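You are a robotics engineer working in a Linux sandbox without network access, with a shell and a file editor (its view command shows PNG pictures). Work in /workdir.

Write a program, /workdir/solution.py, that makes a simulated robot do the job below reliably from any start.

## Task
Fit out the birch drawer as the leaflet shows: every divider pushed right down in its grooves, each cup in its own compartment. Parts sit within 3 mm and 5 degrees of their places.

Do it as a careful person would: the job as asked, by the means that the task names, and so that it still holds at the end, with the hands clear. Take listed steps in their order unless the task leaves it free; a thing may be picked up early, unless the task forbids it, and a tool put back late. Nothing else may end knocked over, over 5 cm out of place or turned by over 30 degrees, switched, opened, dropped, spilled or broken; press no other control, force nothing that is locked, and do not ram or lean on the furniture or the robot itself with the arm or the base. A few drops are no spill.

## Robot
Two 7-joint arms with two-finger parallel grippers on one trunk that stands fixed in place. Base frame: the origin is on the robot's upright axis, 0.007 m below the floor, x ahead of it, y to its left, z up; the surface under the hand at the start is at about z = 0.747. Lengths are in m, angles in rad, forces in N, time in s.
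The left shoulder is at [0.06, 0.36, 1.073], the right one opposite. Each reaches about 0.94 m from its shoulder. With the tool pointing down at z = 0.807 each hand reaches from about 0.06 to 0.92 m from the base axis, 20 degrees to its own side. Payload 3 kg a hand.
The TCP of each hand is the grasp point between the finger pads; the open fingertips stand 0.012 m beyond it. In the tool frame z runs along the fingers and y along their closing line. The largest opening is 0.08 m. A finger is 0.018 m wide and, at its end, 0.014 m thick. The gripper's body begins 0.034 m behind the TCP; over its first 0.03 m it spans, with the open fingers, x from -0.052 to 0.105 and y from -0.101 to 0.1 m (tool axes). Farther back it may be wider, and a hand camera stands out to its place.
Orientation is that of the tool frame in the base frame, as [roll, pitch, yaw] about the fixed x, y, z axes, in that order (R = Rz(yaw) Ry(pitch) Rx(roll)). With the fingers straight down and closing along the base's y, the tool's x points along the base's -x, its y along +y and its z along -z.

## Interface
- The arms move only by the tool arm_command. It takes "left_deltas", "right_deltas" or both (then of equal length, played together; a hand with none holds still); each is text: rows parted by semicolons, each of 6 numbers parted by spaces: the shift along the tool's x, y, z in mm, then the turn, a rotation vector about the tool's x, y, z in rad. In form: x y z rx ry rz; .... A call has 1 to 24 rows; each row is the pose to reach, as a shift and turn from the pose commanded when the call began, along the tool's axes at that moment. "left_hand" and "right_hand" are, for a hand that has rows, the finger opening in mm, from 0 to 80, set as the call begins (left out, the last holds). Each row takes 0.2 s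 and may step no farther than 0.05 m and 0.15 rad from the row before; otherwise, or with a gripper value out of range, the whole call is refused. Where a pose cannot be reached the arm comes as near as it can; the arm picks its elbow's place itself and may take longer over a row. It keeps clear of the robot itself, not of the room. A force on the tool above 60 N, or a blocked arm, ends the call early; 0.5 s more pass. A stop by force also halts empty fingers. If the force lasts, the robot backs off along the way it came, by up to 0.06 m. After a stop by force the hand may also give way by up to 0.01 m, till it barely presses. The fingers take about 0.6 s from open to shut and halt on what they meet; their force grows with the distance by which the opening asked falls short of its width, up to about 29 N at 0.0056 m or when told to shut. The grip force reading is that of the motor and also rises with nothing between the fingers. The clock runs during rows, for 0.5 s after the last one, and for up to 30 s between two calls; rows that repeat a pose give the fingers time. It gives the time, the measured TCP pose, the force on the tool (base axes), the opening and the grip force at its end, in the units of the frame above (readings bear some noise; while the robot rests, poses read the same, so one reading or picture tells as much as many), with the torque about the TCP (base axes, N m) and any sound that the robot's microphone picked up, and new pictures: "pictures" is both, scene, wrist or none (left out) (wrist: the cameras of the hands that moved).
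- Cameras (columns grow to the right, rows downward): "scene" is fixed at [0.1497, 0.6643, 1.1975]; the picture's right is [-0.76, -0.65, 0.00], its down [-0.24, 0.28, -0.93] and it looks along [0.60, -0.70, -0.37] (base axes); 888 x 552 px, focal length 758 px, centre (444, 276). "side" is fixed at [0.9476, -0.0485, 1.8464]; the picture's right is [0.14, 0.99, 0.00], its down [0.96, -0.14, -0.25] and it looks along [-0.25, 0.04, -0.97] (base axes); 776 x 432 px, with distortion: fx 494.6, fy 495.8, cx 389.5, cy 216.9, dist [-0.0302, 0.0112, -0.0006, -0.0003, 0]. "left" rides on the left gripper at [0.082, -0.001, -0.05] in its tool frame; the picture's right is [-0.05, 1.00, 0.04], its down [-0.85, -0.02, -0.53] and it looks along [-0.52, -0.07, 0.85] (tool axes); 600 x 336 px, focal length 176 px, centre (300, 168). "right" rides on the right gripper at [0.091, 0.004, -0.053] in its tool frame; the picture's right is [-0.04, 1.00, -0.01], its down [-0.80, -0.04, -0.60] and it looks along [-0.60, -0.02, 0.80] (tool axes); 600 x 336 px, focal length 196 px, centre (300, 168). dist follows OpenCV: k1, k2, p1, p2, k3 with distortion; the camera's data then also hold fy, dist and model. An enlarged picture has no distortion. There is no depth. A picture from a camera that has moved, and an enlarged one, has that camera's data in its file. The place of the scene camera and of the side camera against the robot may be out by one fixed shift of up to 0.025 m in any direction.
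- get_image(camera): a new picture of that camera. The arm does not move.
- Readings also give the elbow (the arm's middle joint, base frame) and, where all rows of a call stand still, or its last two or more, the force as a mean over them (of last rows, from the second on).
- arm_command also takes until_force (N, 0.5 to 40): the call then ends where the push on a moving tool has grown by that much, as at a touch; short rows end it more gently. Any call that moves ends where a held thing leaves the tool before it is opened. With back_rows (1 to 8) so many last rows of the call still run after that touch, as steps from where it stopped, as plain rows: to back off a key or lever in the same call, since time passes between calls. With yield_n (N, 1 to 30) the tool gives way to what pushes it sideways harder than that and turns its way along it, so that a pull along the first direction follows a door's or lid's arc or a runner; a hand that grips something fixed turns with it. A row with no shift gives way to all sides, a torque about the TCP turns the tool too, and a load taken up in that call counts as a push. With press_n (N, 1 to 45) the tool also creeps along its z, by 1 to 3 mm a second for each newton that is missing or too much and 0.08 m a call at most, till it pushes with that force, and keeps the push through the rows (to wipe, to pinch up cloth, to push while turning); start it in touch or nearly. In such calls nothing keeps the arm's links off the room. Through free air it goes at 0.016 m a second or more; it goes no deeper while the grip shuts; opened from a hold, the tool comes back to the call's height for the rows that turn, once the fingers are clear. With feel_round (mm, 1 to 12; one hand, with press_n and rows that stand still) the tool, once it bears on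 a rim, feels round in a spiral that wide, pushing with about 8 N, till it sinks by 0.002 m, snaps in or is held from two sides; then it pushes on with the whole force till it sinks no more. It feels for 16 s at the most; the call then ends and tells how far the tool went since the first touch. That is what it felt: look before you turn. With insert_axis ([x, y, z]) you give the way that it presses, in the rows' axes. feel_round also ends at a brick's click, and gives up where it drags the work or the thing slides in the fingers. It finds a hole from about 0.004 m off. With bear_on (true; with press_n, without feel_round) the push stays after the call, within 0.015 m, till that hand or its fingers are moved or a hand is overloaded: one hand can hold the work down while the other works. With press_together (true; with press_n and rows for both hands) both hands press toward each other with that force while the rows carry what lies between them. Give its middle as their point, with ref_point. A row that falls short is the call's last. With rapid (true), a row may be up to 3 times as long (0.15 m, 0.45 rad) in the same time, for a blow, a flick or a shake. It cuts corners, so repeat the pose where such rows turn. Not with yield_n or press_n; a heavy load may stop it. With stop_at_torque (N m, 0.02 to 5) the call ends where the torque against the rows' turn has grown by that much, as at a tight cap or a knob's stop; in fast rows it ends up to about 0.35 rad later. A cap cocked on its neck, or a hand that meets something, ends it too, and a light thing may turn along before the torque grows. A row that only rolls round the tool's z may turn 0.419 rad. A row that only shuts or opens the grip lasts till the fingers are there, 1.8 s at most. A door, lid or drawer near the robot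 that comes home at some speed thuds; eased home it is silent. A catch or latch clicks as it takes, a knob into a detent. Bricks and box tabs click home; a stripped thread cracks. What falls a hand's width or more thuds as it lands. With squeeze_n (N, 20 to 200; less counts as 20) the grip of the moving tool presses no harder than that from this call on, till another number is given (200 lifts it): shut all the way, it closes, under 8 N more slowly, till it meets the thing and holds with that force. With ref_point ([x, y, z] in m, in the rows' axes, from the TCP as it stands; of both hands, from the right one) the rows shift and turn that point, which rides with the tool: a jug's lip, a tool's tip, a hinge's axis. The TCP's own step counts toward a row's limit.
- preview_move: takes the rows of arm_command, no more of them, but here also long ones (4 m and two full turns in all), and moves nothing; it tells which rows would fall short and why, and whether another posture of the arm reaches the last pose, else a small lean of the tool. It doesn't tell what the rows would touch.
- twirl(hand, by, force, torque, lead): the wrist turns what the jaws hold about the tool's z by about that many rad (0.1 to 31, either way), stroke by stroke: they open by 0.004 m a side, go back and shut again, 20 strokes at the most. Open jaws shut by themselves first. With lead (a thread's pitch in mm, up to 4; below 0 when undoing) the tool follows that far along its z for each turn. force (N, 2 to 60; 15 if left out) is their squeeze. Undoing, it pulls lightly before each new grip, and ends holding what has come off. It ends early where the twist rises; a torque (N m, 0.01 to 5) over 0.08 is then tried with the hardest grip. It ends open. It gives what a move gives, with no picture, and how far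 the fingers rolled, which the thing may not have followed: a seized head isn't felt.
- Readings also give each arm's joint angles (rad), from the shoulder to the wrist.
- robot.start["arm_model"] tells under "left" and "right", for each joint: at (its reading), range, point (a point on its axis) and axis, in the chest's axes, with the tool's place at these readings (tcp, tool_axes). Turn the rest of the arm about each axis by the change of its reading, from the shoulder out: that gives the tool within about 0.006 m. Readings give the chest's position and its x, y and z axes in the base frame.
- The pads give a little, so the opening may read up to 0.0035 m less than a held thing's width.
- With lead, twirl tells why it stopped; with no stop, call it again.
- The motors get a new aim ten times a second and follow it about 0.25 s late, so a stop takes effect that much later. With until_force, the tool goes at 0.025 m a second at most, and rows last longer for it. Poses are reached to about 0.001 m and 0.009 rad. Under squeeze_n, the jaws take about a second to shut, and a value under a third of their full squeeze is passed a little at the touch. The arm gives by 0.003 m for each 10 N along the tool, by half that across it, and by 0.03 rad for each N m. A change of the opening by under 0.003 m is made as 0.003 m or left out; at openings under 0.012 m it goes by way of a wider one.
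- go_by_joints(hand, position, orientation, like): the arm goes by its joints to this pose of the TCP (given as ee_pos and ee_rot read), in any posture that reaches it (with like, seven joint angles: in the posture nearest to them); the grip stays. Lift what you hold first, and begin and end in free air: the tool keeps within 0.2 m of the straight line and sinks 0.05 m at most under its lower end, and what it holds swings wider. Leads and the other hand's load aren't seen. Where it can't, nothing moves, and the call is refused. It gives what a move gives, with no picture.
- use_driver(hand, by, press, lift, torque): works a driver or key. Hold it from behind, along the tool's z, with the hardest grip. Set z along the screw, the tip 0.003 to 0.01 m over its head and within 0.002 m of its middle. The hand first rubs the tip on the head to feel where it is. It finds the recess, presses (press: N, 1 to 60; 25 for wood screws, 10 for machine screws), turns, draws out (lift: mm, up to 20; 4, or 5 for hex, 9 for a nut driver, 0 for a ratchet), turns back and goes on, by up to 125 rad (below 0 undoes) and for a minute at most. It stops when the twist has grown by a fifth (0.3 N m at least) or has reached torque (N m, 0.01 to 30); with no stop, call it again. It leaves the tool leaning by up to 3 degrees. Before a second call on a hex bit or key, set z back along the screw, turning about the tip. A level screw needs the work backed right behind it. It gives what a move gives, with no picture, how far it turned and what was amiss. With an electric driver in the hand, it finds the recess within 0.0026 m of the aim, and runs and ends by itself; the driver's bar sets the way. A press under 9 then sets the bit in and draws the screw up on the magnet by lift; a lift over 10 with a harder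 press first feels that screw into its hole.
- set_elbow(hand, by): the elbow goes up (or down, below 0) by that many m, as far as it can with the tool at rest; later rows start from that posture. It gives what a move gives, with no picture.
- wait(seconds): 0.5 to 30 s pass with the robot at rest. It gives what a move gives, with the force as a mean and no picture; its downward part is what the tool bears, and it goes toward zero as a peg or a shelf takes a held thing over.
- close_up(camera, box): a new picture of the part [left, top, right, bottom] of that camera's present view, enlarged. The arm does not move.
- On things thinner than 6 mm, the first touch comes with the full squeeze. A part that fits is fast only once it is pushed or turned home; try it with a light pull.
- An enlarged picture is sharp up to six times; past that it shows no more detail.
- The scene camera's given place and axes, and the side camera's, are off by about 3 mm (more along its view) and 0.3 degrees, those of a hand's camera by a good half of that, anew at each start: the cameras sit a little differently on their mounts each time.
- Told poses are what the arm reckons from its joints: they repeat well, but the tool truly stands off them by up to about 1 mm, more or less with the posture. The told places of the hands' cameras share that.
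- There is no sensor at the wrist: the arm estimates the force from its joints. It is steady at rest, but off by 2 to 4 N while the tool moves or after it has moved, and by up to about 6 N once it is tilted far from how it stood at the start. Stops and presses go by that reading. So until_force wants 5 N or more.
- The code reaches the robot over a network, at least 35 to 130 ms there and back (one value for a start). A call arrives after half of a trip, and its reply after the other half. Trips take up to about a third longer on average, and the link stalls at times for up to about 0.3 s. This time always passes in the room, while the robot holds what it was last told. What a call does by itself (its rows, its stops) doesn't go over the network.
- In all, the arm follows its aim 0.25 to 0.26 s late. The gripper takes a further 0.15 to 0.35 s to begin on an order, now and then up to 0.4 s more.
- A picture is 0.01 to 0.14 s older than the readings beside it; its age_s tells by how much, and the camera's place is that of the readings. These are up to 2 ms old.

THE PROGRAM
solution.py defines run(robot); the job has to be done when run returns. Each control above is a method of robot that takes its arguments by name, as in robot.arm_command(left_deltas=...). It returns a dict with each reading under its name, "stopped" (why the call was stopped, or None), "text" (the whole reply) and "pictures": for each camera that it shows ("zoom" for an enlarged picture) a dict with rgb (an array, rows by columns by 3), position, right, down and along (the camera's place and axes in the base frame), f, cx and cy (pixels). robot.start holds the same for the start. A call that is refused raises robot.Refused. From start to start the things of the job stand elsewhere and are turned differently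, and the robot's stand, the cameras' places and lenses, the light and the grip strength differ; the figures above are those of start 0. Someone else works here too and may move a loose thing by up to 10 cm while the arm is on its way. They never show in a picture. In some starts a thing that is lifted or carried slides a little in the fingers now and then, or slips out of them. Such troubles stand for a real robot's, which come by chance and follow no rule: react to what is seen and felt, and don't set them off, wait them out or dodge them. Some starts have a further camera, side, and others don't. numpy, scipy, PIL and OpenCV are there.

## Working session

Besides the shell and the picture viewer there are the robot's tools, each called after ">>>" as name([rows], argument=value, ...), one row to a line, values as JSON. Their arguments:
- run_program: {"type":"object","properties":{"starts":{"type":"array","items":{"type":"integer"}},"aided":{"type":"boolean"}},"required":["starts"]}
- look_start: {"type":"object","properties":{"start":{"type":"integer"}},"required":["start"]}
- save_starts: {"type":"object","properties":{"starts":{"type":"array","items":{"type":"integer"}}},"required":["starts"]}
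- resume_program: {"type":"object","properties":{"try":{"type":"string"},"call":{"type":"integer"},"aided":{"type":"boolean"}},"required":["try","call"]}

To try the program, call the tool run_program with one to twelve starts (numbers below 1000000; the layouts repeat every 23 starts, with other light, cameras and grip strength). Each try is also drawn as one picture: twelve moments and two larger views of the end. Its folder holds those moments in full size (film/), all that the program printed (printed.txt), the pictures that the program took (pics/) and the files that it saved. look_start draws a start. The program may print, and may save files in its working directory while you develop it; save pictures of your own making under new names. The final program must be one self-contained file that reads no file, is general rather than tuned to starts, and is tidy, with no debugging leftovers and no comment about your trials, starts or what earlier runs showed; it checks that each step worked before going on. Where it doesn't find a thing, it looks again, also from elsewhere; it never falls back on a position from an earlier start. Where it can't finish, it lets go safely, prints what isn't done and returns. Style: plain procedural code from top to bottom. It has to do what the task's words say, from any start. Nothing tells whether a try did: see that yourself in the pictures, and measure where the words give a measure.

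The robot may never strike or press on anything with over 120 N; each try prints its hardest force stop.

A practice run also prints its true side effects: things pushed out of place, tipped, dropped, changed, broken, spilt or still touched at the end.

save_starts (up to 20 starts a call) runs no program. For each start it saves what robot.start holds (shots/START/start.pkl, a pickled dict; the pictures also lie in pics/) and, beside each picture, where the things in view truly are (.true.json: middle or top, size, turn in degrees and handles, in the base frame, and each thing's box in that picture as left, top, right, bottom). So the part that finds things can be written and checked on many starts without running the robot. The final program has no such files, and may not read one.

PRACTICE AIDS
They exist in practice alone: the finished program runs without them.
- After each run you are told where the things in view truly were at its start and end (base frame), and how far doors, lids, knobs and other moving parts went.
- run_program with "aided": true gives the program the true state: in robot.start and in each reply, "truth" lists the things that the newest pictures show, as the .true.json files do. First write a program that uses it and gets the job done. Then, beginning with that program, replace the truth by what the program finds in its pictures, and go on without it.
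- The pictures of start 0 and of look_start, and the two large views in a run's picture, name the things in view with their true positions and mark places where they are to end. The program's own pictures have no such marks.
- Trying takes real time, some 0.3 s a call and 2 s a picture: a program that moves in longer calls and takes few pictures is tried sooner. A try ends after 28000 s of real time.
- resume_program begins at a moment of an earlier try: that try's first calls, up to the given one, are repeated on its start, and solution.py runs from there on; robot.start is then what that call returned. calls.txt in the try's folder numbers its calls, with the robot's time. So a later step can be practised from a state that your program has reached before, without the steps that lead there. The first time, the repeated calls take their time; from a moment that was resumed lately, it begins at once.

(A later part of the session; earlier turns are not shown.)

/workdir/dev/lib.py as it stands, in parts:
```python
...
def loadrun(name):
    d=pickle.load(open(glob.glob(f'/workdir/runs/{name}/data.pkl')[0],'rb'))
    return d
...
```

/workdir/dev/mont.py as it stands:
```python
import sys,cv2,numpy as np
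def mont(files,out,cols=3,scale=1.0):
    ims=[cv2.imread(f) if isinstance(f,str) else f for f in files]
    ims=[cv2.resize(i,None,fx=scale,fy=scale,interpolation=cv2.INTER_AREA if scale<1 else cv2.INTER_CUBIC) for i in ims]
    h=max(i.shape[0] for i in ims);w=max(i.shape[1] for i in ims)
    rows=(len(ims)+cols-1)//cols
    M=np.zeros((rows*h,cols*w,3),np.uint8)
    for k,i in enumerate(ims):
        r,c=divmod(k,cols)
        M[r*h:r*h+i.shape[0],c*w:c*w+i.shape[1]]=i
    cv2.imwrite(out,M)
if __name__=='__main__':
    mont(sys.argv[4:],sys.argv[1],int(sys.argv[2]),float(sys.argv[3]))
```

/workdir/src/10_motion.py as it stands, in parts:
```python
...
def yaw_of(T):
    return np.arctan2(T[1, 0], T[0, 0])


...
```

```bash
cd /workdir; grep -v 'register\|   part\|   drawer\|untwist' runs/050_start232/printed.txt | awk '/DROP/{f=1} f' | awk '!/found/ || /cup/' | sed 's/  */ /g' | cut -c1-150 | head -90
```

```text
[206] DROP cup [ 0.65 -0.4 0.89]
white cup: the arm could not go on; looking again.
[211] SETBACK [('birch drawer', [0.622, -0.034, 0.775], -91.0, 0), ('white organizer cup', [0.667, -0.529, 0.773], -179.0, 89)]
[242] follow [-1.62 -0.49 0.26 -0.72 -0.96 -3.99] 0.88
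[242] found cup 0.48 [ 731.19 -498.36 743.65] -0 0 [-0.19 0.36]
[242] found cup 0.39 [ 861.69 -449.61 743.65] -0 0 [0.31 0.61]
[279] follow [ 0.1 0. 0. 0. 0. -0.57] 0.87
[279] hollow 0 45.17841770025677
[279] found cup 0.40 [ 667.05 -499.33 770.88] -4 87 [ 1.07 32.4 ]
[279] colours [ 0.2 -0.32 -0.05] ('blue cup', 'red cup', 'white cup')
[279] white cup relay right cost 4.6 span 58 [-2.07 -2.07 23.15] pitch 1.34 roll 0.00
[283] relocate cup [ 0.65 -0.33 -0.94 -9.07 -3.76 0.04] 0.46
[283] hollow 0 0
[284] at [ 0.01 0.07 0.4 -1.67 0.92 0.22] [-0.4, -1.0, 0.5]
[285] shut 0.0557 35.2
[290] down [-0.53 -0.34 -0.17 2.53 -1.66 1.28]
[292] white cup relay right cost 3.2 span 58 [-0.77 -2.89 33.53] pitch 1.50 roll 0.00
[294] relocate cup [ 8.19 -1.53 -4.69 4.62 -22.46 0.08] 0.16
white cup: the part is not where it was; looking again.
[295] SETBACK [('birch drawer', [0.622, -0.034, 0.775], -91.0, 0), ('white organizer cup', [0.37, -0.226, 0.773], -88.0, 89)]
[325] follow [-0.18 0.01 -0. 0. -0. 0.56] 0.84
[325] found cup 0.49 [ 731.24 -498.15 743.65] -0 0 [-0.24 0.15]
[325] found cup 0.37 [ 861.84 -449.3 743.65] -0 0 [0.16 0.3 ]
[362] follow [ 0.23 0.02 0. -0. 0. -0.35] 0.84
[362] hollow 0 15.47179594902435
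[362] found cup 0.45 [ 400.52 -225.47 767.39] -91 89 [31.63 -0.47]
[362] colours [ 0.21 -0.32 -0.04] ('blue cup', 'red cup', 'white cup')
[362] white cup relay right cost 2.0 span 58 [-1.52 -1.52 51.22] pitch -0.80 roll 0.00
[365] relocate cup [ 0.23 -1.55 1.69 19.31 -45.64 0.03] 0.92
[365] hollow 0 0
[366] REPLY stopped in row 2 (right hand): the force on the tool changed by as much as was asked; the commanded pose now lies on the row's line, as fa
[366] at [ 2.48 -0.68 -44.84 0.54 6.42 -0.53] [1.9, 2.4, -3.4]
white cup: the hand met something; looking again.
[367] SETBACK [('birch drawer', [0.623, -0.034, 0.775], -91.0, 0), ('white organizer cup', [0.37, -0.226, 0.773], -88.0, 89)]
[396] follow [ 0.33 0.36 -0. 0. -0. 1.91] 0.80
[396] found cup 0.48 [ 731.21 -498.08 743.65] -0 0 [-0.21 0.08]
[396] found cup 0.37 [ 861.77 -449.39 743.65] -0 0 [0.23 0.39]
[435] follow [ 0.11 -0.15 0. 0. 0. -1.31] 0.84
[435] hollow 0 12.15607752008273
[435] found cup 0.44 [ 400.3 -225.5 766.97] -89 89 [31.85 -0.78]
[435] colours [ 0.21 -0.31 -0.04] ('blue cup', 'red cup', 'white cup')
[435] white cup relay right cost 8.0 span 58 [ 1.86 -1.08 51.22] pitch -0.80 roll 0.00
[438] relocate cup [ 1.96 0.32 1.96 49.11 22.32 0.13] 0.88
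[438] hollow 0 0
[439] REPLY stopped in row 1 (right hand): the force on the tool changed by as much as was asked; the commanded pose now lies on the row's line, as fa
[439] at [ 2.65 0.2 -44.91 -6.23 7.05 1.84] [1.8, 0.5, -3.2]
white cup: the hand met something; looking again.
[440] SETBACK [('birch drawer', [0.623, -0.034, 0.775], -91.0, 0), ('white organizer cup', [0.37, -0.226, 0.773], -88.0, 89)]
[469] follow [ 0.3 0.08 -0. -0. -0. 1.35] 0.87
[469] found cup 0.47 [ 731.19 -498.11 743.65] -0 0 [-0.19 0.11]
[469] found cup 0.37 [ 861.65 -449.44 743.65] -0 0 [0.35 0.44]
[507] follow [ 0.1 0.12 0. 0. 0. -0.43] 0.86
[507] hollow 37.59196117260551 0
[507] found cup 0.43 [ 339.27 -226.63 773.64] 93 91 [30.73 0.63]
[507] colours [ 0.21 -0.31 -0.04] ('blue cup', 'red cup', 'white cup')
[507] white cup relay right cost 14.0 span 58 [-1.52 1.52 51.22] pitch -0.80 roll 0.00
[510] relocate cup [ 0.1 0.59 1.39 -16.64 -31.89 -0.02] 0.84
[510] hollow 0 0
[511] REPLY stopped in row 2 (right hand): the force on the tool changed by as much as was asked; the commanded pose now lies on the row's line, as fa
[511] at [ -0.32 0.67 -44.16 -4.33 -5.83 3.4 ] [-0.2, -0.7, 2.0]
white cup: the hand met something; looking again.
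[512] SETBACK [('birch drawer', [0.624, -0.034, 0.774], -91.0, 0), ('white organizer cup', [0.37, -0.226, 0.773], -88.0, 89)]
[541] follow [ 0.29 0.15 -0. -0. -0. 1.17] 0.84
[541] found cup 0.48 [ 731.21 -498.21 743.65] -0 0 [-0.21 0.21]
[541] found cup 0.36 [ 861.78 -449.4 743.65] -0 0 [0.22 0.4 ]
[579] follow [-0.01 -0. 0. -0. 0. -0.55] 0.87
[579] hollow 0 12.082548742285796
[579] found cup 0.45 [ 400.44 -227.97 768.02] -90 89 [31.71 2.28]
[579] colours [ 0.21 -0.32 -0.04] ('blue cup', 'red cup', 'white cup')
[579] white cup relay right cost 2.6 span 58 [-0.75 -2.79 40.45] pitch -1.30 roll 0.00
[582] relocate cup [ -2.22 -0.53 1.99 29.89 -30.05 -0.26] 0.72
[582] hollow 0 0
[583] at [ 0.36 -0.39 0.13 -0.56 2.64 2.04] [2.5, -0.9, -0.3]
[584] shut 0.0561 35.2
[588] down [-0.41 0.23 0.4 0.09 -1.85 1.63]
[590] white cup relay right cost 1.8 span 58 [-0.61 -2.27 51. ] pitch -0.90 roll 0.00
[592] relocate cup [ 1.15 0.07 0.03 -1.27 3.93 -0.01] 0.81
[592] hollow 0 0
[593] at [ 0.46 0.04 -0.27 0.37 1.45 -7.38] [4.0, -0.1, -3.1]
[594] shut 0.0565 35.5
[598] down [-0.38 0.1 0.25 2.61 2.12 -0.14]
[600] white cup relay right cost 1.8 span 58 [-0.61 -2.27 51. ] pitch -0.90 roll 0.00
[602] relocate cup [ 0.17 0.96 0.06 29.1 -9.54 0.04] 0.75
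[602] hollow 0 0
[603] at [ 0.42 0.24 0.14 4.52 -1.66 -0.17] [3.0, -0.2, -1.6]
[604] shut 0.0565 34.9
[608] REPLY stopped in row 4 (right hand): the force on the tool changed by as much as was asked; the commanded pose now lies on the row's line, as fa
[608] down [ 0.42 0.03 -1.25 -0.19 2.64 -1.65]
[610] white cup relay right cost 1.8 span 58 [-0.61 -2.27 51. ] pitch -0.90 roll 0.00
[612] relocate cup [ -0.03 1.33 0.14 24.34 -20.91 -0.07] 0.75
```

```bash
cd /workdir; cat dev/debug.py; cat dev/lib.py; cat dev/ed.py; cat dev/rb.sh dev/probe9.py
```

```text
# ---- development hooks
import pickle, time, traceback
np.set_printoptions(precision=2, suppress=True, linewidth=200)
DBG = {'views': [], 'calls': 0, 'truth': {}, 'notes': []}
class Spy:
    def __init__(self, robot): self.r = robot; self.start = robot.start
    def __getattr__(self, name):
        f = getattr(self.r, name)
        if name == 'Refused': return f
        def call(**kw):
            r = f(**kw); DBG['calls'] += 1
            t = r.get('text', '')
            if name in ('arm_command', 'wait', 'go_by_joints'):
                extra = [l for l in t.split('\n') if l.strip() and not l.startswith(('time_s', 'left_', 'right_', 'chest', 'left joints', 'right joints', 'hardest', 'stops so far'))]
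                if r.get('stopped') or len(' '.join(extra)) > DBG.get('plain', 0): log('REPLY', r.get('stopped'), ' | '.join(extra)[:300])
            if 'left_elbow' in r: DBG.setdefault('trace', []).append((DBG['calls'], name, kw, {k: v for k, v in r.items() if k not in ('pictures', 'truth')}, [f.name for f in traceback.extract_stack()[5:-1]]))
            if 'truth' in r: DBG['last_truth'] = r['truth']
            return r
        return call
def log(*a): print('[%d]' % DBG['calls'], *a, flush=True)
_snap = snap
def snap(hand, *a, **k):
    v = _snap(hand, *a, **k)
    DBG['views'].append(dict({key: v[key] for key in ('f', 'centre', 'eye', 'tool', 'blinds')}, png=cv2.imencode('.png', v['image'].astype(np.uint8))[1], hand=hand, call=DBG['calls'],
                             by=traceback.extract_stack()[-2].name, width=opening(hand), truth=DBG.get('last_truth'),
                             state=dict(pickle.loads(pickle.dumps({key: S[key] for key in S if key not in ('robot', 'reading', 'typical', 'hues')})), typical={}, hues=S['hues'])))
    return v
KIND = {'long drawer rail': 'rail', 'grooved divider': 'grooved', 'short divider': 'short'}
def things_from_truth(truth):
    out = []
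    for t in truth:
        k = KIND.get(t['name'], 'cup' if 'organizer cup' in t['name'] else None)
        if k:
            z = S['table'] + (0 if k == 'cup' else RACK_FLOOR * S['scale'])
            out.append(dict(kind=k, name=t['name'].replace('organizer ', ''), T=upright(*t['centre'][:2], z, yaw_of(S['drawer']['T']) if k == 'cup' else np.radians(t['yaw']))))
    return out
def dump():
    pickle.dump(dict(views=DBG['views'], notes=DBG['notes'], trace=DBG.get('trace'), model=S['robot'].start.get('arm_model'), truth=S['robot'].start.get('truth'), state={key: S[key] for key in S if key not in ('robot', 'reading')}), open('data.pkl', 'wb'))
def scene_zoom(P, k, name):
    c = S['robot'].start['pictures']['scene']
    u, v = project(dict(eye=eye_of(c), f=c['f'], centre=np.array([c['cx'], c['cy']])), np.array(P))
    H, W = c['rgb'].shape[:2]; w, h = W / k, H / k
    l = min(max(u - w / 2, 0), W - w); t = min(max(v - h / 2, 0), H - h)
    cv2.imwrite(name + '.png', S['robot'].close_up(camera='scene', box=[l, t, l + w, t + h])['pictures']['zoom']['rgb'][:, :, ::-1])
def mm(A, B):
    a, b = gap(A, B); return np.r_[a, b] * 1000
def ends_at(goal, hand, thing, half, high, low):
    return (carry(inv(goal) @ tool(hand) @ thing['held'], [[half, 0, 0], [-half, 0, 0]]) - [[half, 0, high], [-half, 0, low]]).ravel() * 1000
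def off(thing):
    c = [np.array(t['centre'][:2]) - thing['T'][:2, 3] for t in (DBG.get('last_truth') or []) + (S['robot'].start.get('truth') or []) if KIND.get(t['name'], t['name'][-3:]) == thing['kind']]
    return min(c, key=norm) * 1000 if c else None
def truth_now():
    r = S['robot'].get_image(camera='scene')
    old = S['robot'].start.get('truth') or []
    return [(t['name'], t['centre'], t['yaw'], t['tilt']) for t in r.get('truth') or [] if not any(norm(np.subtract(t['centre'], o['centre'])) < 0.002 for o in old)
            and not any(norm(np.subtract(t['centre'][:2], f['T'][:2, 3])) < 0.004 for f in fitted())]
def tell(p):
    return '%s cost %.1f span %.0f %s pitch %.2f roll %.2f' % (p['hand'], p['cost'], p['span'] * 1000, p['grip'][:3, 3] * 1000, np.arcsin(np.clip(p['hold'][1 if 0.03 < p['span'] < 0.05 else 2, 0], -1, 1)), norm(gap(p['grip'], p['hold'])[1]))
import glob,pickle,sys,time
sys.path.insert(0,'/workdir/dev')
from mont import mont
for f in sorted(glob.glob('/workdir/src/*.py')): exec(compile(open(f).read(),f,'exec'))
np.set_printoptions(precision=4,suppress=True,linewidth=160)
def mkview(p):
    im=p['rgb'].astype(np.float32)
    return dict(image=im,smooth=cv2.GaussianBlur(im,(0,0),0.6),eye=eye_of(p),f=p['f'],centre=np.array([p['cx'],p['cy']]),tool=p['tool'],blinds=[(p['tool'],hand_boxes(p['width']))],hand=p['hand'],tag=p.get('tag'),width=p['width'])
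def sets():
    for f in sorted(glob.glob('/workdir/runs/00[67]_start*/data.pkl')):
        d=pickle.load(open(f,'rb')); d['views']=[mkview(p) for p in d['pics']]; d['name']=f.split('/')[-2]; yield d
def draw(view,items,k=2,solids=()):
    im=cv2.resize(view['image'].astype(np.uint8),None,fx=k,fy=k,interpolation=cv2.INTER_CUBIC)[:,:,::-1].copy()
    for edges,boxes,T in items:
        p,_=visible_marks(view,edges,T,list(solids)+[(T2,b) for _,b,T2 in items])
        if len(p)==0: continue
        for u,v in (project(view,carry(T,p))+0.5)*k-0.5:
            cv2.circle(im,(int(round(u)),int(round(v))),1 if k>1.5 else 0,(255,0,255),-1)
    return im
def item(kind,T,s): return SHAPES[kind]['edges']*s,SHAPES[kind]['boxes']*s,T
def top_outline(kind,s):
    e=SHAPES[kind]['edges']; return e[(e[:,:,2]>e[:,:,2].max()-1e-6).all(1)]*s
def log(*a): print(*a)
def mm(A,B):
    a,b=gap(A,B); return np.r_[a,b]*1000
def loadrun(name):
    d=pickle.load(open(glob.glob(f'/workdir/runs/{name}/data.pkl')[0],'rb'))
    return d
def V(v,state=True):
    v=dict(v); im=cv2.imdecode(v['png'],1).astype(np.float32)
    v.update(image=im,smooth=cv2.GaussianBlur(im,(0,0),0.6),field=edge_field(im),unclaimed=np.ones(im.shape[:2],np.float32))
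    if state: S.update(pickle.loads(pickle.dumps(v['state'])))
    return v
def bgr(v): return cv2.imdecode(v['png'],1)[:,:,::-1].copy()
def at_call(d,*calls): return [v for c in calls for v in d['views'] if v['call']==c]
H,M,V,L,P,W,U=['/workdir/src/'+n+'.py' for n in ('00_head','10_motion','20_vision','30_look','40_plan','50_work','80_setup')]
def cut(f,a,b,new):
    s=open(f).read(); i=s.index(a); j=s.index(b,i); open(f,'w').write(s[:i]+new+s[j:])
def rep(f,a,b):
    s=open(f).read(); assert s.count(a)==1,(a,s.count(a)); open(f,'w').write(s.replace(a,b))
#!/bin/bash
# rb.sh RUN CALL probe : build with the state saved at that call's view
cd /workdir && python3 - "$1" "$2" <<'P'
import sys,pickle,base64,zlib
d=pickle.load(open('/workdir/runs/%s/data.pkl'%sys.argv[1],'rb'))
v=[v for v in d['views'] if v['call']<=int(sys.argv[2])][-1]; print('state from',v['call'],v['by'])
open('/workdir/dev/state.py','w').write('''
import base64, zlib
STATE=%r
def restore(robot):
    S.update(pickle.loads(zlib.decompress(base64.b64decode(STATE)))); S.update(robot=Spy(robot), reading=robot.start, overloads=dict(left=0, right=0)); DBG['calls']=%s
    for h in HANDS:
        if norm(gap(S['aim'][h], tool(h))[0]) > 0.005: S['aim'][h], S['trust'][h] = tool(h), 0
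'''%(base64.b64encode(zlib.compress(pickle.dumps(dict(v['state'],typical={k:(x*(x>0.001)).astype('float16').astype('float32') for k,x in v['state']['typical'].items()})))),sys.argv[2]))
P
cat dev/state.py $3 > /tmp/probe.py; dev/build.sh /tmp/probe.py

def run(robot):
    restore(robot)
    S.setdefault('home', S['drawer']['T'][:3, 3]); S['failed'] = []; S['dragged'] = []
    for t in S['things']: t.pop('held', None)
    try:
        n = len(fitted())
        free_hands()
        survey()
        for step in leaflet()[n:n + NSTEPS]:
            do_step(*step)
        free_hands()
        log('DONE')
    except Stuck as e:
        log('STUCK', e)
    finally:
        dump()
        print(' ' * 2500)
NSTEPS = 1
```

```bash
cd /workdir; grep -v 'register\|   part\|   drawer\|untwist' runs/050_start234/printed.txt | awk '/DROP/{f=1} f' | awk '!/found/ || /cup/' | sed 's/  */ /g' | cut -c1-170 | head -70; echo; grep -E 'felt|proud|pushed' runs/050_start234/printed.txt | sed 's/  */ /g' | cut -c1-120
```

```text
[236] DROP cup [ 0.81 -0.52 0.89]
[238] REPLY None heard: thud
white cup: the arm could not go on; looking again.
[241] SETBACK [('short divider', [0.775, -0.558, 0.766], -104.0, 0), ('white organizer cup', [0.781, -0.463, 0.766], -75.0, 89)]
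[271] follow [-1.3 1.97 0. -1.42 -1.34 0.93] 0.77
[271] found cup 0.49 [ 644.18 -656.46 737.85] 0 0 [1.82 0.46]
[271] found cup 0.48 [ 514.5 -569.26 737.85] -0 0 [1.5 0.26]
[310] follow [-0.73 -1.11 0. -0. -0. -2.77] 0.77
[310] hollow 117.30604442111186 0
[310] found cup 0.46 [ 808.82 -457.45 767.17] -75 89 [-27.82 -5.55]
[310] colours [ 0.23 -0.47 -0.12] ('blue cup', 'red cup', 'white cup')
[310] white cup relay right cost 0.2 span 62 [17.58 10.15 31. ] pitch 0.00 roll 0.00
[314] relocate cup [ 0.13 1.68 -1.49 13.53 -21.61 0.03] 0.77
[314] hollow 0 0
[315] at [-0.33 0.75 0.08 1.73 -2.66 -3.2 ] [-1.0, -0.4, 0.2]
[316] shut 0.0614 59.7
[323] REPLY stopped in row 4 (right hand): the force on the tool changed by as much as was asked; the commanded pose now lies on the row's line, as far along as the tool 
[323] down [ 1.45 -1.1 -1.8 -1.74 -1.4 0.14]
[325] white cup relay left cost 2.0 span 58 [ 0.56 2.08 51.09] pitch -0.80 roll 0.00
[330] relocate cup [ -6.14 0.04 1.93 -35.21 45.91 0.05] 0.84
[330] hollow 0 0
[331] at [ 0.47 -0.04 0.14 -3.24 -1.92 0.72] [-1.8, 1.5, 3.0]
[332] shut 0.0564 60.0
[335] REPLY stopped in row 8 (left hand): the held thing left the tool; the commanded pose is now the measured one heard: thud, thud | stopped in row 8 (left hand): the h
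white cup: the arm could not go on; looking again.
[336] SETBACK [('short divider', [0.775, -0.558, 0.766], -104.0, 0), ('white organizer cup', [0.446, 0.302, 0.044], 173.0, 67)]
[368] follow [ 0.77 1.13 -0. 0. 0. 2.81] 0.81
[368] found cup 0.47 [ 514.85 -569.29 737.85] -0 0 [1.15 0.29]
[368] found cup 0.46 [ 644.4 -656.14 737.85] 0 0 [1.6 0.14]
[407] follow [-0.67 -0.76 0. -0. -0. -2.92] 0.75
[407] hollow 0 -21.92103784826241
[407] found cup 0.27 [298.33 32.94 773.62] 152 78 [412.67 330.06]
[407] colours [-0.47 0.23 -0.14] ('red cup', 'blue cup', 'white cup')
[407] white cup relay right cost 2.3 span 4 [19.38 19.38 60. ] pitch -0.30 roll 0.00
[410] REPLY None right hand out of reach, approached as far as the arm can: row 9 (row 9: the arm would meet the other arm; short by 0.008 m and 0.017 rad)
white cup: the arm could not go on; looking again.
[411] SETBACK [('short divider', [0.775, -0.558, 0.766], -104.0, 0), ('white organizer cup', [0.711, 0.363, 0.026], 44.0, 89)]
[413] REPLY None right hand out of reach, approached as far as the arm can: row 1 (row 1: the arm would meet the other arm; short by 0.02 m and 0.0 rad)
[415] REPLY None right hand out of reach, approached as far as the arm can: row 1 (row 1: the arm would meet the other arm; short by 0.016 m and 0.0 rad)
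[416] REPLY None left hand out of reach, approached as far as the arm can: row 1 (row 1: the arm would meet the other arm; short by 0.041 m and 0.035 rad)
[418] REPLY None right hand out of reach, approached as far as the arm can: row 1 (row 1: the arm would meet the other arm; short by 0.015 m and 0.0 rad)
[419] REPLY None left hand out of reach, approached as far as the arm can: row 1 (row 1: the arm would meet the other arm; short by 0.041 m and 0.0 rad)
[421] REPLY None right hand out of reach, approached as far as the arm can: row 1 (row 1: the arm would meet the other arm; short by 0.016 m and 0.0 rad)
[422] REPLY None left hand out of reach, approached as far as the arm can: row 1 (row 1: the arm would meet the other arm; short by 0.042 m and 0.035 rad)
[424] REPLY None right hand out of reach, approached as far as the arm can: row 1 (row 1: the arm would meet the other arm; short by 0.016 m and 0.0 rad)
[425] REPLY None left hand out of reach, approached as far as the arm can: row 1 (row 1: the arm would meet the other arm; short by 0.04 m and 0.017 rad)
[427] REPLY None right hand out of reach, approached as far as the arm can: row 1 (row 1: the arm would meet the other arm; short by 0.016 m and 0.0 rad)
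[428] REPLY None left hand out of reach, approached as far as the arm can: row 1 (row 1: the arm would meet the other arm; short by 0.041 m and 0.035 rad)
[430] REPLY None right hand out of reach, approached as far as the arm can: row 1 (row 1: the arm would meet the other arm; short by 0.016 m and 0.0 rad)
[431] REPLY None left hand out of reach, approached as far as the arm can: row 1 (row 1: the arm would meet the other arm; short by 0.041 m and 0.052 rad)
[433] REPLY None right hand out of reach, approached as far as the arm can: row 1 (row 1: the arm would meet the other arm; short by 0.016 m and 0.0 rad)
[435] REPLY None right hand out of reach, approached as far as the arm can: row 1 (row 1: the arm would meet the other arm; short by 0.016 m and 0.0 rad)
[437] REPLY None right hand out of reach, approached as far as the arm can: row 1 (row 1: the arm would meet the other arm; short by 0.016 m and 0.0 rad)
[439] REPLY None right hand out of reach, approached as far as the arm can: row 1 (row 1: the arm would meet the other arm; short by 0.016 m and 0.0 rad)
[441] REPLY None right hand out of reach, approached as far as the arm can: row 1 (row 1: the arm would meet the other arm; short by 0.016 m and 0.0 rad)
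[443] REPLY None right hand out of reach, approached as far as the arm can: row 1 (row 1: the arm would meet the other arm; short by 0.016 m and 0.0 rad)
[445] REPLY None right hand out of reach, approached as far as the arm can: row 1 (row 1: the arm would meet the other arm; short by 0.016 m and 0.0 rad)
[447] follow [ 0.59 -1.69 -0. 0. -0. 1.81] 0.83
[448] REPLY None left hand out of reach, approached as far as the arm can: row 7 (row 7: the arm would meet the other arm; short by 0.007 m and 0.017 rad)
[449] REPLY None right hand out of reach, approached as far as the arm can: row 1 (row 1: the arm would meet the other arm; short by 0.016 m and 0.0 rad)
[451] REPLY None right hand out of reach, approached as far as the arm can: row 1 (row 1: the arm would meet the other arm; short by 0.016 m and 0.0 rad)
[453] REPLY None right hand out of reach, approached as far as the arm can: row 1 (row 1: the arm would meet the other arm; short by 0.015 m and 0.0 rad)
[455] REPLY None right hand out of reach, approached as far as the arm can: row 1 (row 1: the arm would meet the other arm; short by 0.016 m and 0.0 rad)
[456] REPLY None left hand out of reach, approached as far as the arm can: row 1 (row 1: the arm would meet the other arm; short by 0.043 m and 0.0 rad)
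[458] REPLY None right hand out of reach, approached as far as the arm can: row 1 (row 1: the arm would meet the other arm; short by 0.016 m and 0.0 rad)
[459] REPLY None left hand out of reach, approached as far as the arm can: row 1 (row 1: the arm would meet the other arm; short by 0.042 m and 0.017 rad)
[461] REPLY None right hand out of reach, approached as far as the arm can: row 1 (row 1: the arm would meet the other arm; short by 0.016 m and 0.0 rad)
[462] REPLY None left hand out of reach, approached as far as the arm can: row 1 (row 1: the arm would meet the other arm; short by 0.043 m and 0.07 rad)
[464] REPLY None right hand out of reach, approached as far as the arm can: row 1 (row 1: the arm would meet the other arm; short by 0.016 m and 0.0 rad)
[465] REPLY None left hand out of reach, approached as far as the arm can: row 1 (row 1: the arm would meet the other arm; short by 0.04 m and 0.035 rad)

[62] pushed 0 [-0.48 -0.42 0.16 1.38 1.66 -2.22] [-2.9, -0.3, 5.5]
[67] proud [ 0.51 -0.02]
[71] pushed 0 [ 0.27 -0.63 0.06 0.41 -2. -1.73] [-2.2, -1.7, 6.5]
[72] felt 0 -0.1
[96] pushed 4 [-2.15 -0.79 -0.21 6.04 6.5 -1.34] [-10.4, 11.7, 40.2]
[100] proud [ 0.45 -0.21]
[103] pushed 0 [-0.28 -0.54 -0.38 -1.59 -3. 3.88] [-6.2, 0.3, 9.6]
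[104] felt 0 0.4
[126] pushed 3 [-2.14 -1.56 -0.31 8.85 -4.56 0.89] [-11.0, 11.7, 40.5]
[130] proud [0.13 0.69]
[133] pushed 0 [-0.01 -1.3 0.05 -0.42 6. 1.76] [-3.3, 1.5, 7.3]
[134] felt 0 0.0
[158] pushed 4 [ -1.87 -2.05 -0.43 12.25 -12.49 3.61] [-8.1, 15.9, 46.4]
[162] proud [0.58 5.33]
[169] pushed 5 [-2.61 -2.44 -1.73 11.38 54.02 9.68] [-3.2, 17.1, 50.9]
[170] felt -0.05010114675842492 7.8
[174] pushed 0 [ 0.04 -0.42 -0.72 0.4 4. 2.5 ] [-5.9, 3.3, 9.3]
[175] felt 0.05010114675842492 0.9
[181] pushed 2 [-1.49 -1.27 -0.88 6.15 -2. -1.43] [-8.8, 8.6, 25.3]
[182] felt 0 1.7
[219] pushed 2 [-1.66 0.07 -0.21 1. 2.75 1.45] [-5.8, -1.6, 31.0]
[223] proud [-0.02 -0.28]
[226] pushed 0 [ 0.04 0.08 -0.57 1.59 -0. -2.41] [-4.0, -1.0, 10.7]
[227] felt 0 0.7
```

```bash
cd /workdir; ls runs/050_start234 runs/050_start234/film | head -40; for s in 218 230 233; do echo == $s; grep -E 'DROP|SETBACK|relay|looking|direct' runs/050_start$s/printed.txt | awk '/DROP/{f=1} f' | sed 's/  */ /g' | cut -c1-250; done
```

```text
runs/050_start234:
calls.txt
data.pkl
film
film.png
pics
printed.txt
solution.py

runs/050_start234/film:
00_0s.png
01_51s.png
02_129s.png
03_187s.png
04_299s.png
05_457s.png
06_679s.png
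07_868s.png
08_1045s.png
09_1238s.png
10_1385s.png
11_1470s.png
== 218
[237] DROP cup [ 0.84 -0.37 0.9 ]
white cup: the arm could not go on; looking again.
[242] SETBACK [('birch drawer', [0.703, 0.03, 0.779], -97.0, 0), ('short divider', [0.796, -0.279, 0.777], -95.0, 14), ('short divider', [0.852, -0.179, 0.771], -94.0, 0), ('white organizer cup', [0.835, -0.358, 0.78], -137.0, 0)]
[310] white cup relay right cost 0.0 span 4 [28.16 -7.54 63.83] pitch -0.00 roll 0.00
[322] white cup direct left cost 0.1 span 4 [ -7.54 -28.16 63.83] pitch -0.00 roll 0.00
[340] blue cup relay right cost 0.0 span 4 [ 0. 29.15 63.83] pitch -0.00 roll 0.00
[353] blue cup direct left cost 0.2 span 4 [29.15 0. 63.83] pitch 0.00 roll 0.00
blue cup: DROPPED; looking again.
[363] SETBACK [('birch drawer', [0.703, 0.03, 0.779], -97.0, 0), ('short divider', [0.796, -0.279, 0.777], -95.0, 14), ('short divider', [0.852, -0.179, 0.771], -94.0, 0), ('blue organizer cup', [0.617, 0.044, 0.786], -12.0, 0)]
[429] blue cup direct left cost 0.2 span 4 [29.15 0. 63.83] pitch -0.00 roll 0.00
[447] red cup direct right cost 1.3 span 4 [ -0. -29.15 63.83] pitch -0.30 roll 0.00
red cup: the fingers missed the part; looking again.
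[455] SETBACK [('birch drawer', [0.703, 0.03, 0.779], -97.0, 0), ('short divider', [0.796, -0.279, 0.777], -95.0, 14), ('short divider', [0.852, -0.179, 0.771], -94.0, 0), ('red organizer cup', [0.698, -0.35, 0.78], -103.0, 0)]
[522] red cup direct right cost 1.3 span 4 [-20.61 -20.61 63.83] pitch -0.30 roll 0.00
[528] DROP cup [ 0.73 -0.26 0.9 ]
red cup: the arm could not go on; looking again.
[533] SETBACK [('birch drawer', [0.703, 0.03, 0.779], -97.0, 0), ('short divider', [0.796, -0.279, 0.777], -95.0, 14), ('short divider', [0.852, -0.179, 0.771], -94.0, 0), ('red organizer cup', [0.775, -0.152, 0.786], -128.0, 0)]
[600] red cup direct right cost 1.3 span 4 [29.15 0. 63.83] pitch -0.30 roll 0.00
== 230
[210] DROP cup [ 0.65 -0.36 0.9 ]
white cup: the arm could not go on; looking again.
[215] SETBACK [('birch drawer', [0.677, 0.014, 0.775], -89.0, 0), ('short divider', [0.589, -0.261, 0.773], -101.0, 14), ('short divider', [0.635, -0.228, 0.772], -103.0, 16), ('white organizer cup', [0.639, -0.346, 0.776], -91.0, 0)]
[283] white cup relay right cost 0.0 span 4 [ 17.96 -17.96 55.63] pitch -0.00 roll 0.00
[295] white cup direct left cost 0.0 span 4 [-12.7 -22. 55.63] pitch -0.00 roll 0.00
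[314] blue cup relay right cost 2.2 span 54 [-1.87 0.5 47.72] pitch 0.70 roll 0.00
[329] blue cup direct left cost 0.0 span 4 [25.4 0. 55.63] pitch -0.00 roll 0.00
blue cup: DROPPED; looking again.
[339] SETBACK [('birch drawer', [0.677, 0.014, 0.775], -89.0, 0), ('short divider', [0.589, -0.261, 0.773], -101.0, 14), ('short divider', [0.635, -0.228, 0.772], -103.0, 16), ('blue organizer cup', [0.622, -0.132, 0.805], -180.0, 37)]
[406] blue cup relay right cost 0.0 span 4 [12.7 22. 55.63] pitch 0.00 roll 0.00
[417] blue cup direct left cost 0.0 span 4 [-22. 12.7 55.63] pitch -0.00 roll 0.00
[433] red cup direct right cost 0.3 span 4 [ 0. 25.4 55.63] pitch -0.00 roll 0.00
[440] DROP cup [ 0.8 -0.41 0.86]
red cup: the arm could not go on; looking again.
[445] SETBACK [('birch drawer', [0.677, 0.014, 0.775], -89.0, 0), ('short divider', [0.589, -0.261, 0.773], -101.0, 14), ('short divider', [0.635, -0.228, 0.772], -103.0, 16), ('red organizer cup', [0.861, -0.353, 0.773], -39.0, 89)]
[512] red cup relay right cost 4.1 span 54 [-2.87 0.77 24.58] pitch -1.44 roll 0.00
[524] red cup relay right cost 2.0 span 54 [-2.08 0.56 47.52] pitch -0.80 roll 0.00
[537] red cup direct left cost 0.1 span 4 [ 6.57 24.54 55.63] pitch -0.00 roll 0.00
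== 233
[213] DROP cup [ 0.77 -0.42 0.85]
white cup: the arm could not go on; looking again.
[218] SETBACK [('birch drawer', [0.668, -0.054, 0.765], 89.0, 0), ('white organizer cup', [0.825, -0.35, 0.763], 158.0, 89)]
[289] white cup relay right cost 0.2 span 60 [-18.42 6.7 29.94] pitch 0.00 roll 0.00
[302] white cup relay right cost 2.2 span 56 [-1.52 1.52 49.41] pitch -0.80 roll 0.00
[314] white cup direct right cost 0.0 span 4 [25.56 -6.85 57.94] pitch -0.00 roll 0.00
[337] blue cup direct right cost 1.0 span 4 [-18.71 18.71 57.94] pitch -0.10 roll 0.00
blue cup: DROPPED; looking again.
[345] SETBACK [('birch drawer', [0.668, -0.054, 0.765], 89.0, 0), ('blue organizer cup', [0.834, 0.025, 0.774], 69.0, 65)]
[415] blue cup relay left cost 3.6 span 56 [-2.12 2.12 32.3 ] pitch 1.50 roll 0.00
[431] blue cup relay left cost 7.9 span 56 [-1.4 2.42 42.31] pitch 1.20 roll 0.00
[442] blue cup direct right cost 0.0 span 4 [ 18.71 -18.71 57.94] pitch -0.00 roll 0.00
[463] blue cup direct left cost 0.0 span 4 [-13.23 -22.91 57.94] pitch -0.00 roll 0.00
[482] red cup direct right cost 0.0 span 4 [ -6.85 -25.56 57.94] pitch -0.00 roll 0.00
[489] DROP cup [ 0.6 -0.46 0.85]
red cup: the arm could not go on; looking again.
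[494] SETBACK [('birch drawer', [0.668, -0.054, 0.765], 89.0, 0), ('red organizer cup', [0.647, -0.467, 0.766], -99.0, 0)]
[564] red cup direct right cost 0.0 span 4 [22.91 13.23 57.94] pitch 0.00 roll 0.00
```

```bash
cd /workdir; cat > /tmp/a.py <<'E'
exec(open('/workdir/dev/lib.py').read())
d=loadrun('050_start234')
for c,name,kw,r,st in d['trace']:
    if 150<=c<=182 and name=='arm_command':
        h='left' if 'left_deltas' in kw else 'right'
        print(c,st[-3:],h,np.array(r[h+'_ee_pos']),np.array(r[h+'_ee_rot']),r[h+'_force'],r[h+'_torque'],r[h+'_grip_width'])
print(d['state']['drawer']['T'][:3,3], np.degrees(yaw_of(d['state']['drawer']['T'])), d['state']['scale'])
E
python3 /tmp/a.py | sed 's/  */ /g'
```

```text
150 ['move', 'send', 'send'] left [ 0.6044 -0.2543 0.8314] [3.14 0.501 3.068] [-0.7, -0.1, 1.3] [0.23, -0.21, 0.03] 0.0099
151 ['move', 'send', 'send'] left [ 0.6042 -0.2539 0.8195] [3.136 0.499 3.072] [0.2, -2.2, 0.8] [0.11, 0.07, 0.14] 0.0099
153 ['move', 'send', 'send'] left [ 0.6043 -0.2545 0.791 ] [3.14 0.511 3.072] [-3.0, 0.6, 2.2] [0.23, -0.05, 0.12] 0.0099
154 ['move', 'send', 'send'] left [ 0.6048 -0.2553 0.7908] [-3.136 0.511 3.072] [-8.3, 7.9, 25.7] [0.29, 0.34, 0.2] 0.0099
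155 ['move', 'send', 'send'] left [ 0.605 -0.2559 0.787 ] [-3.136 0.522 3.068] [-8.1, 9.5, 31.9] [0.49, -0.28, 0.14] 0.0099
156 ['move', 'send', 'send'] left [ 0.6057 -0.2566 0.7829] [-3.135 0.526 3.068] [-7.3, 11.9, 36.4] [0.33, 0.15, 0.05] 0.0099
157 ['move', 'send', 'send'] left [ 0.6059 -0.2566 0.7808] [-3.131 0.524 3.068] [-8.0, 13.3, 40.3] [0.31, -0.33, -0.19] 0.0099
158 ['move', 'send', 'send'] left [ 0.606 -0.2567 0.7806] [-3.131 0.52 3.068] [-8.1, 15.9, 46.4] [0.26, -0.11, -0.08] 0.0099
159 ['move', 'send', 'send'] left [ 0.6055 -0.2554 0.7807] [-3.138 0.518 3.068] [1.0, -2.8, -1.2] [-0.05, -0.38, 0.02] 0.0099
160 ['set_fingers', 'send', 'send'] left [ 0.605 -0.2547 0.7803] [3.141 0.506 3.075] [-0.7, -2.3, 0.7] [0.19, -0.05, 0.2] 0.0221
161 ['move', 'send', 'send'] left [ 0.6051 -0.2541 0.8356] [3.141 0.506 3.075] [-1.8, -2.4, 0.0] [0.43, -0.16, 0.02] 0.0221
163 ['move', 'send', 'send'] left [ 0.6763 -0.2603 0.8387] [3.138 0.698 3.063] [-1.8, -2.8, 3.2] [0.22, -0.04, 0.26] 0.0
164 ['move', 'send', 'send'] left [ 0.6761 -0.2599 0.812 ] [-3.136 0.687 3.065] [0.4, -1.5, 5.0] [0.15, 0.35, 0.11] 0.0
165 ['move', 'send', 'send'] left [ 0.6763 -0.2602 0.8107] [-3.138 0.674 3.068] [5.2, -1.0, 17.0] [0.27, 1.49, -0.1] 0.0
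166 ['move', 'send', 'send'] left [ 0.6766 -0.2608 0.808 ] [-3.133 0.651 3.066] [5.8, -1.0, 27.0] [0.6, 2.46, -0.17] 0.0
167 ['move', 'send', 'send'] left [ 0.6766 -0.2618 0.8077] [-3.133 0.647 3.061] [4.8, 4.1, 37.4] [0.64, 2.67, -0.36] 0.0
168 ['move', 'send', 'send'] left [ 0.6766 -0.262 0.8076] [-3.137 0.647 3.058] [-0.8, 13.5, 46.7] [0.81, 2.79, -0.32] 0.0
169 ['move', 'send', 'send'] left [ 0.6767 -0.2622 0.8074] [-3.138 0.646 3.056] [-3.2, 17.1, 50.9] [0.87, 2.84, -0.29] 0.0
170 ['move', 'send', 'send'] left [ 0.6754 -0.2601 0.8122] [3.14 0.689 3.07 ] [-0.6, -2.3, 8.3] [0.48, 0.75, -0.04] 0.0
171 ['move', 'send', 'send'] left [ 0.6755 -0.26 0.8385] [3.137 0.71 3.07 ] [-2.6, -1.6, 2.1] [0.2, -0.1, 0.13] 0.0
172 ['move', 'send', 'send'] left [ 0.5755 -0.2524 0.8423] [-3.14 0.007 3.067] [-0.8, -0.4, 1.2] [0.24, -0.07, 0.05] 0.0
173 ['move', 'send', 'send'] left [ 0.576 -0.2524 0.8018] [ 3.142 -0.004 3.066] [-2.7, -0.7, 3.9] [0.53, -0.06, 0.03] 0.0
174 ['move', 'send', 'send'] left [ 0.576 -0.2528 0.8017] [ 3.142 -0.004 3.066] [-5.9, 3.3, 9.3] [0.56, -0.08, 0.03] 0.0
175 ['move', 'send', 'send'] left [ 0.576 -0.2526 0.8019] [ 3.142 -0.004 3.066] [-2.2, -0.3, 2.5] [0.53, -0.06, -0.01] 0.0
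176 ['move', 'send', 'send'] left [ 0.5758 -0.252 0.8416] [ 3.142 -0.004 3.066] [-2.7, -0.8, 0.8] [0.2, -0.21, -0.11] 0.0
177 ['move', 'send', 'send'] left [ 0.6259 -0.2561 0.8351] [-3.14 0.3 3.07] [-2.3, -0.9, 0.4] [0.23, -0.28, 0.0] 0.0
178 ['move', 'send', 'send'] left [ 0.6263 -0.2561 0.8049] [-3.138 0.3 3.07 ] [-2.5, 0.3, 5.9] [0.16, 0.0, 0.08] 0.0
179 ['move', 'send', 'send'] left [ 0.6263 -0.2562 0.8048] [-3.136 0.302 3.07 ] [-2.6, 1.4, 11.3] [0.11, 0.12, 0.01] 0.0
180 ['move', 'send', 'send'] left [ 0.6267 -0.2569 0.8046] [-3.136 0.302 3.068] [-6.7, 6.2, 18.9] [0.26, 0.21, -0.03] 0.0
181 ['move', 'send', 'send'] left [ 0.6271 -0.2574 0.8045] [-3.135 0.302 3.07 ] [-8.8, 8.6, 25.3] [0.28, 0.21, -0.04] 0.0
182 ['move', 'send', 'send'] left [ 0.6264 -0.2561 0.8049] [-3.138 0.302 3.07 ] [0.6, -1.2, 6.6] [0.17, 0.09, 0.02] 0.0
[ 0.6662 -0.2268 0.7379] -4.285406500396632 1.000022889389719
```

```bash
cd /workdir; cat > /tmp/a.py <<'E'
exec(open('/workdir/dev/lib.py').read())
d=loadrun('050_start234')
for c,name,kw,r,st in d['trace']:
    if (325<=c<=336 or 405<=c<=420) and name not in ('close_up','get_image'):
        h='left' if 'left_deltas' in kw else 'right' if 'right_deltas' in kw else kw.get('hand')
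        print(c,name[:4],st[-4:-3],h,np.array(r[h+'_ee_pos']).round(3),np.array(r[h+'_ee_rot']).round(2),np.array(r[h+'_elbow']).round(2),np.array(r[h+'_joint angles']).round(1))
E
python3 /tmp/a.py | sed 's/  */ /g'; cat runs/04[5-9]_*/printed.txt runs/050*/printed.txt | grep proud | sed 's/.*proud//; s/[][]//g' | awk '{a=($1<0?-$1:$1); b=($2<0?-$2:$2); m=(a>b?a:b); n++; if(m>1.5){k++; print}} END{print n,k}'
```

```text
325 arm_ ['lift'] right [0.361 0.015 0.863] [ 3.14 -0.78 -1.57] [ 0.24 -0.2 1.3 ] [ 0.5 0.6 0.5 1.9 -0.6 1.5 -0.2]
326 set_ ['take'] right [0.361 0.015 0.863] [ 3.14 -0.78 -1.57] [ 0.22 -0.19 1.3 ] [ 0.7 0.5 0.4 1.9 -0.5 1.5 -0.2]
327 arm_ ['travel'] right [ 0.407 -0.265 0.946] [-2.85 -0.34 -2.31] [ 0.06 -0.35 1.4 ] [ 0.3 -0.3 0.1 2.7 -0.5 0.9 -0.1]
328 arm_ ['travel'] right [ 0.466 -0.624 0.981] [3.14 0. 3.14] [ 0.1 -0.4 1.39] [-0.1 -0.1 -0.5 2.4 -0. 0.8 -0.5]
329 arm_ ['travel'] left [ 0.408 -0. 0.838] [-3.14 -0.78 3.14] [0.28 0.25 1.29] [0.4 0.6 0.3 1.9 0.3 1.3 0.5]
331 arm_ ['take'] left [ 0.381 -0.004 0.77 ] [ 3.14 -0.72 -3.11] [0.29 0.24 1.27] [0.4 0.7 0.3 2. 0.3 1.1 0.5]
332 arm_ ['take'] left [ 0.382 -0.004 0.77 ] [-3.14 -0.72 -3.11] [0.29 0.24 1.27] [0.4 0.7 0.3 2. 0.3 1.1 0.5]
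333 arm_ ['take'] left [ 0.382 -0.004 0.795] [ 3.14 -0.72 -3.11] [0.28 0.24 1.29] [0.4 0.6 0.3 2. 0.3 1.1 0.5]
334 arm_ ['travel'] left [ 0.411 -0.001 0.888] [-2.57 -0.23 2.43] [0.22 0.29 1.35] [ 0.2 0.3 0.4 2.2 0.5 1. -0.4]
335 arm_ ['travel'] left [0.442 0.001 0.887] [-2.68 0.52 1.87] [0.22 0.31 1.35] [ 0. 0.3 0.6 2.3 0.9 0.7 -1.5]
405 arm_ ['travel'] right [ 0.466 -0.624 0.98 ] [3.14 0. 3.14] [ 0.11 -0.4 1.39] [-0.4 -0.1 -0.2 2.4 -0. 0.8 -0.6]
406 arm_ ['travel'] left [0.644 0.323 0.968] [ 3.14 -0.34 3.14] [0.26 0.35 1.33] [0. 0.4 0. 1.7 0. 1.3 0.1]
408 arm_ ['travel'] left [0.46 0.34 0.98] [-3.14 0. 3.14] [0.04 0.35 1.4 ] [-0. -0.3 0.1 2.7 0. 0.8 0. ]
409 arm_ ['travel'] right [ 0.39 -0.288 0.938] [-2.78 -0.32 -2.65] [ 0.05 -0.33 1.4 ] [ 0. -0.3 0.4 2.7 -0.3 1. 0.1]
410 arm_ ['travel'] right [0.307 0.082 0.894] [-2.84 -0.97 -2.15] [ 0.25 -0.15 1.23] [ 0.7 0.9 0.7 1.5 -0.5 2. 0.3]
412 set_ ['free_hands'] right [0.307 0.081 0.894] [-2.84 -0.97 -2.15] [ 0.23 -0.14 1.24] [ 0.8 0.8 0.4 1.5 -0.4 1.9 0.2]
413 arm_ ['travel'] right [0.307 0.082 0.898] [-2.84 -0.97 -2.15] [ 0.23 -0.14 1.24] [ 0.8 0.8 0.4 1.5 -0.4 2. 0.2]
414 set_ ['look'] right [0.307 0.082 0.898] [-2.84 -0.97 -2.15] [ 0.2 -0.13 1.25] [ 1. 0.7 0.2 1.5 -0.3 1.9 0.1]
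415 arm_ ['travel'] right [0.307 0.082 0.902] [-2.84 -0.97 -2.15] [ 0.2 -0.13 1.25] [ 1. 0.7 0.2 1.5 -0.3 1.9 0.1]
416 arm_ ['travel'] left [0.46 0.34 0.98] [-3.14 0. -3.14] [0.04 0.35 1.4 ] [-0. -0.3 0.1 2.7 0. 0.8 0. ]
418 arm_ ['travel'] right [0.307 0.082 0.902] [-2.84 -0.97 -2.15] [ 0.2 -0.13 1.25] [ 1. 0.7 0.2 1.5 -0.3 1.9 0.1]
419 arm_ ['travel'] left [0.46 0.34 0.98] [-3.14 0. -3.14] [0.04 0.35 1.4 ] [-0. -0.3 0.1 2.7 0. 0.8 0. ]
 38.16 18.67
 10.74 10.34
 10.69 10.13
 9.66 9.43
 10.77 10.04
 10.79  9.9 
 10.59 10.43
 10.61 10.44
  4.53 -0.36
 0.45 9.99
 -0.05 10.46
  0.75 11.66
  0.63 11.83
 -5.9  -3.13
 1.76 0.1 
 0.03 1.81
 0.24 7.11
 0.58 5.33
195 18
```

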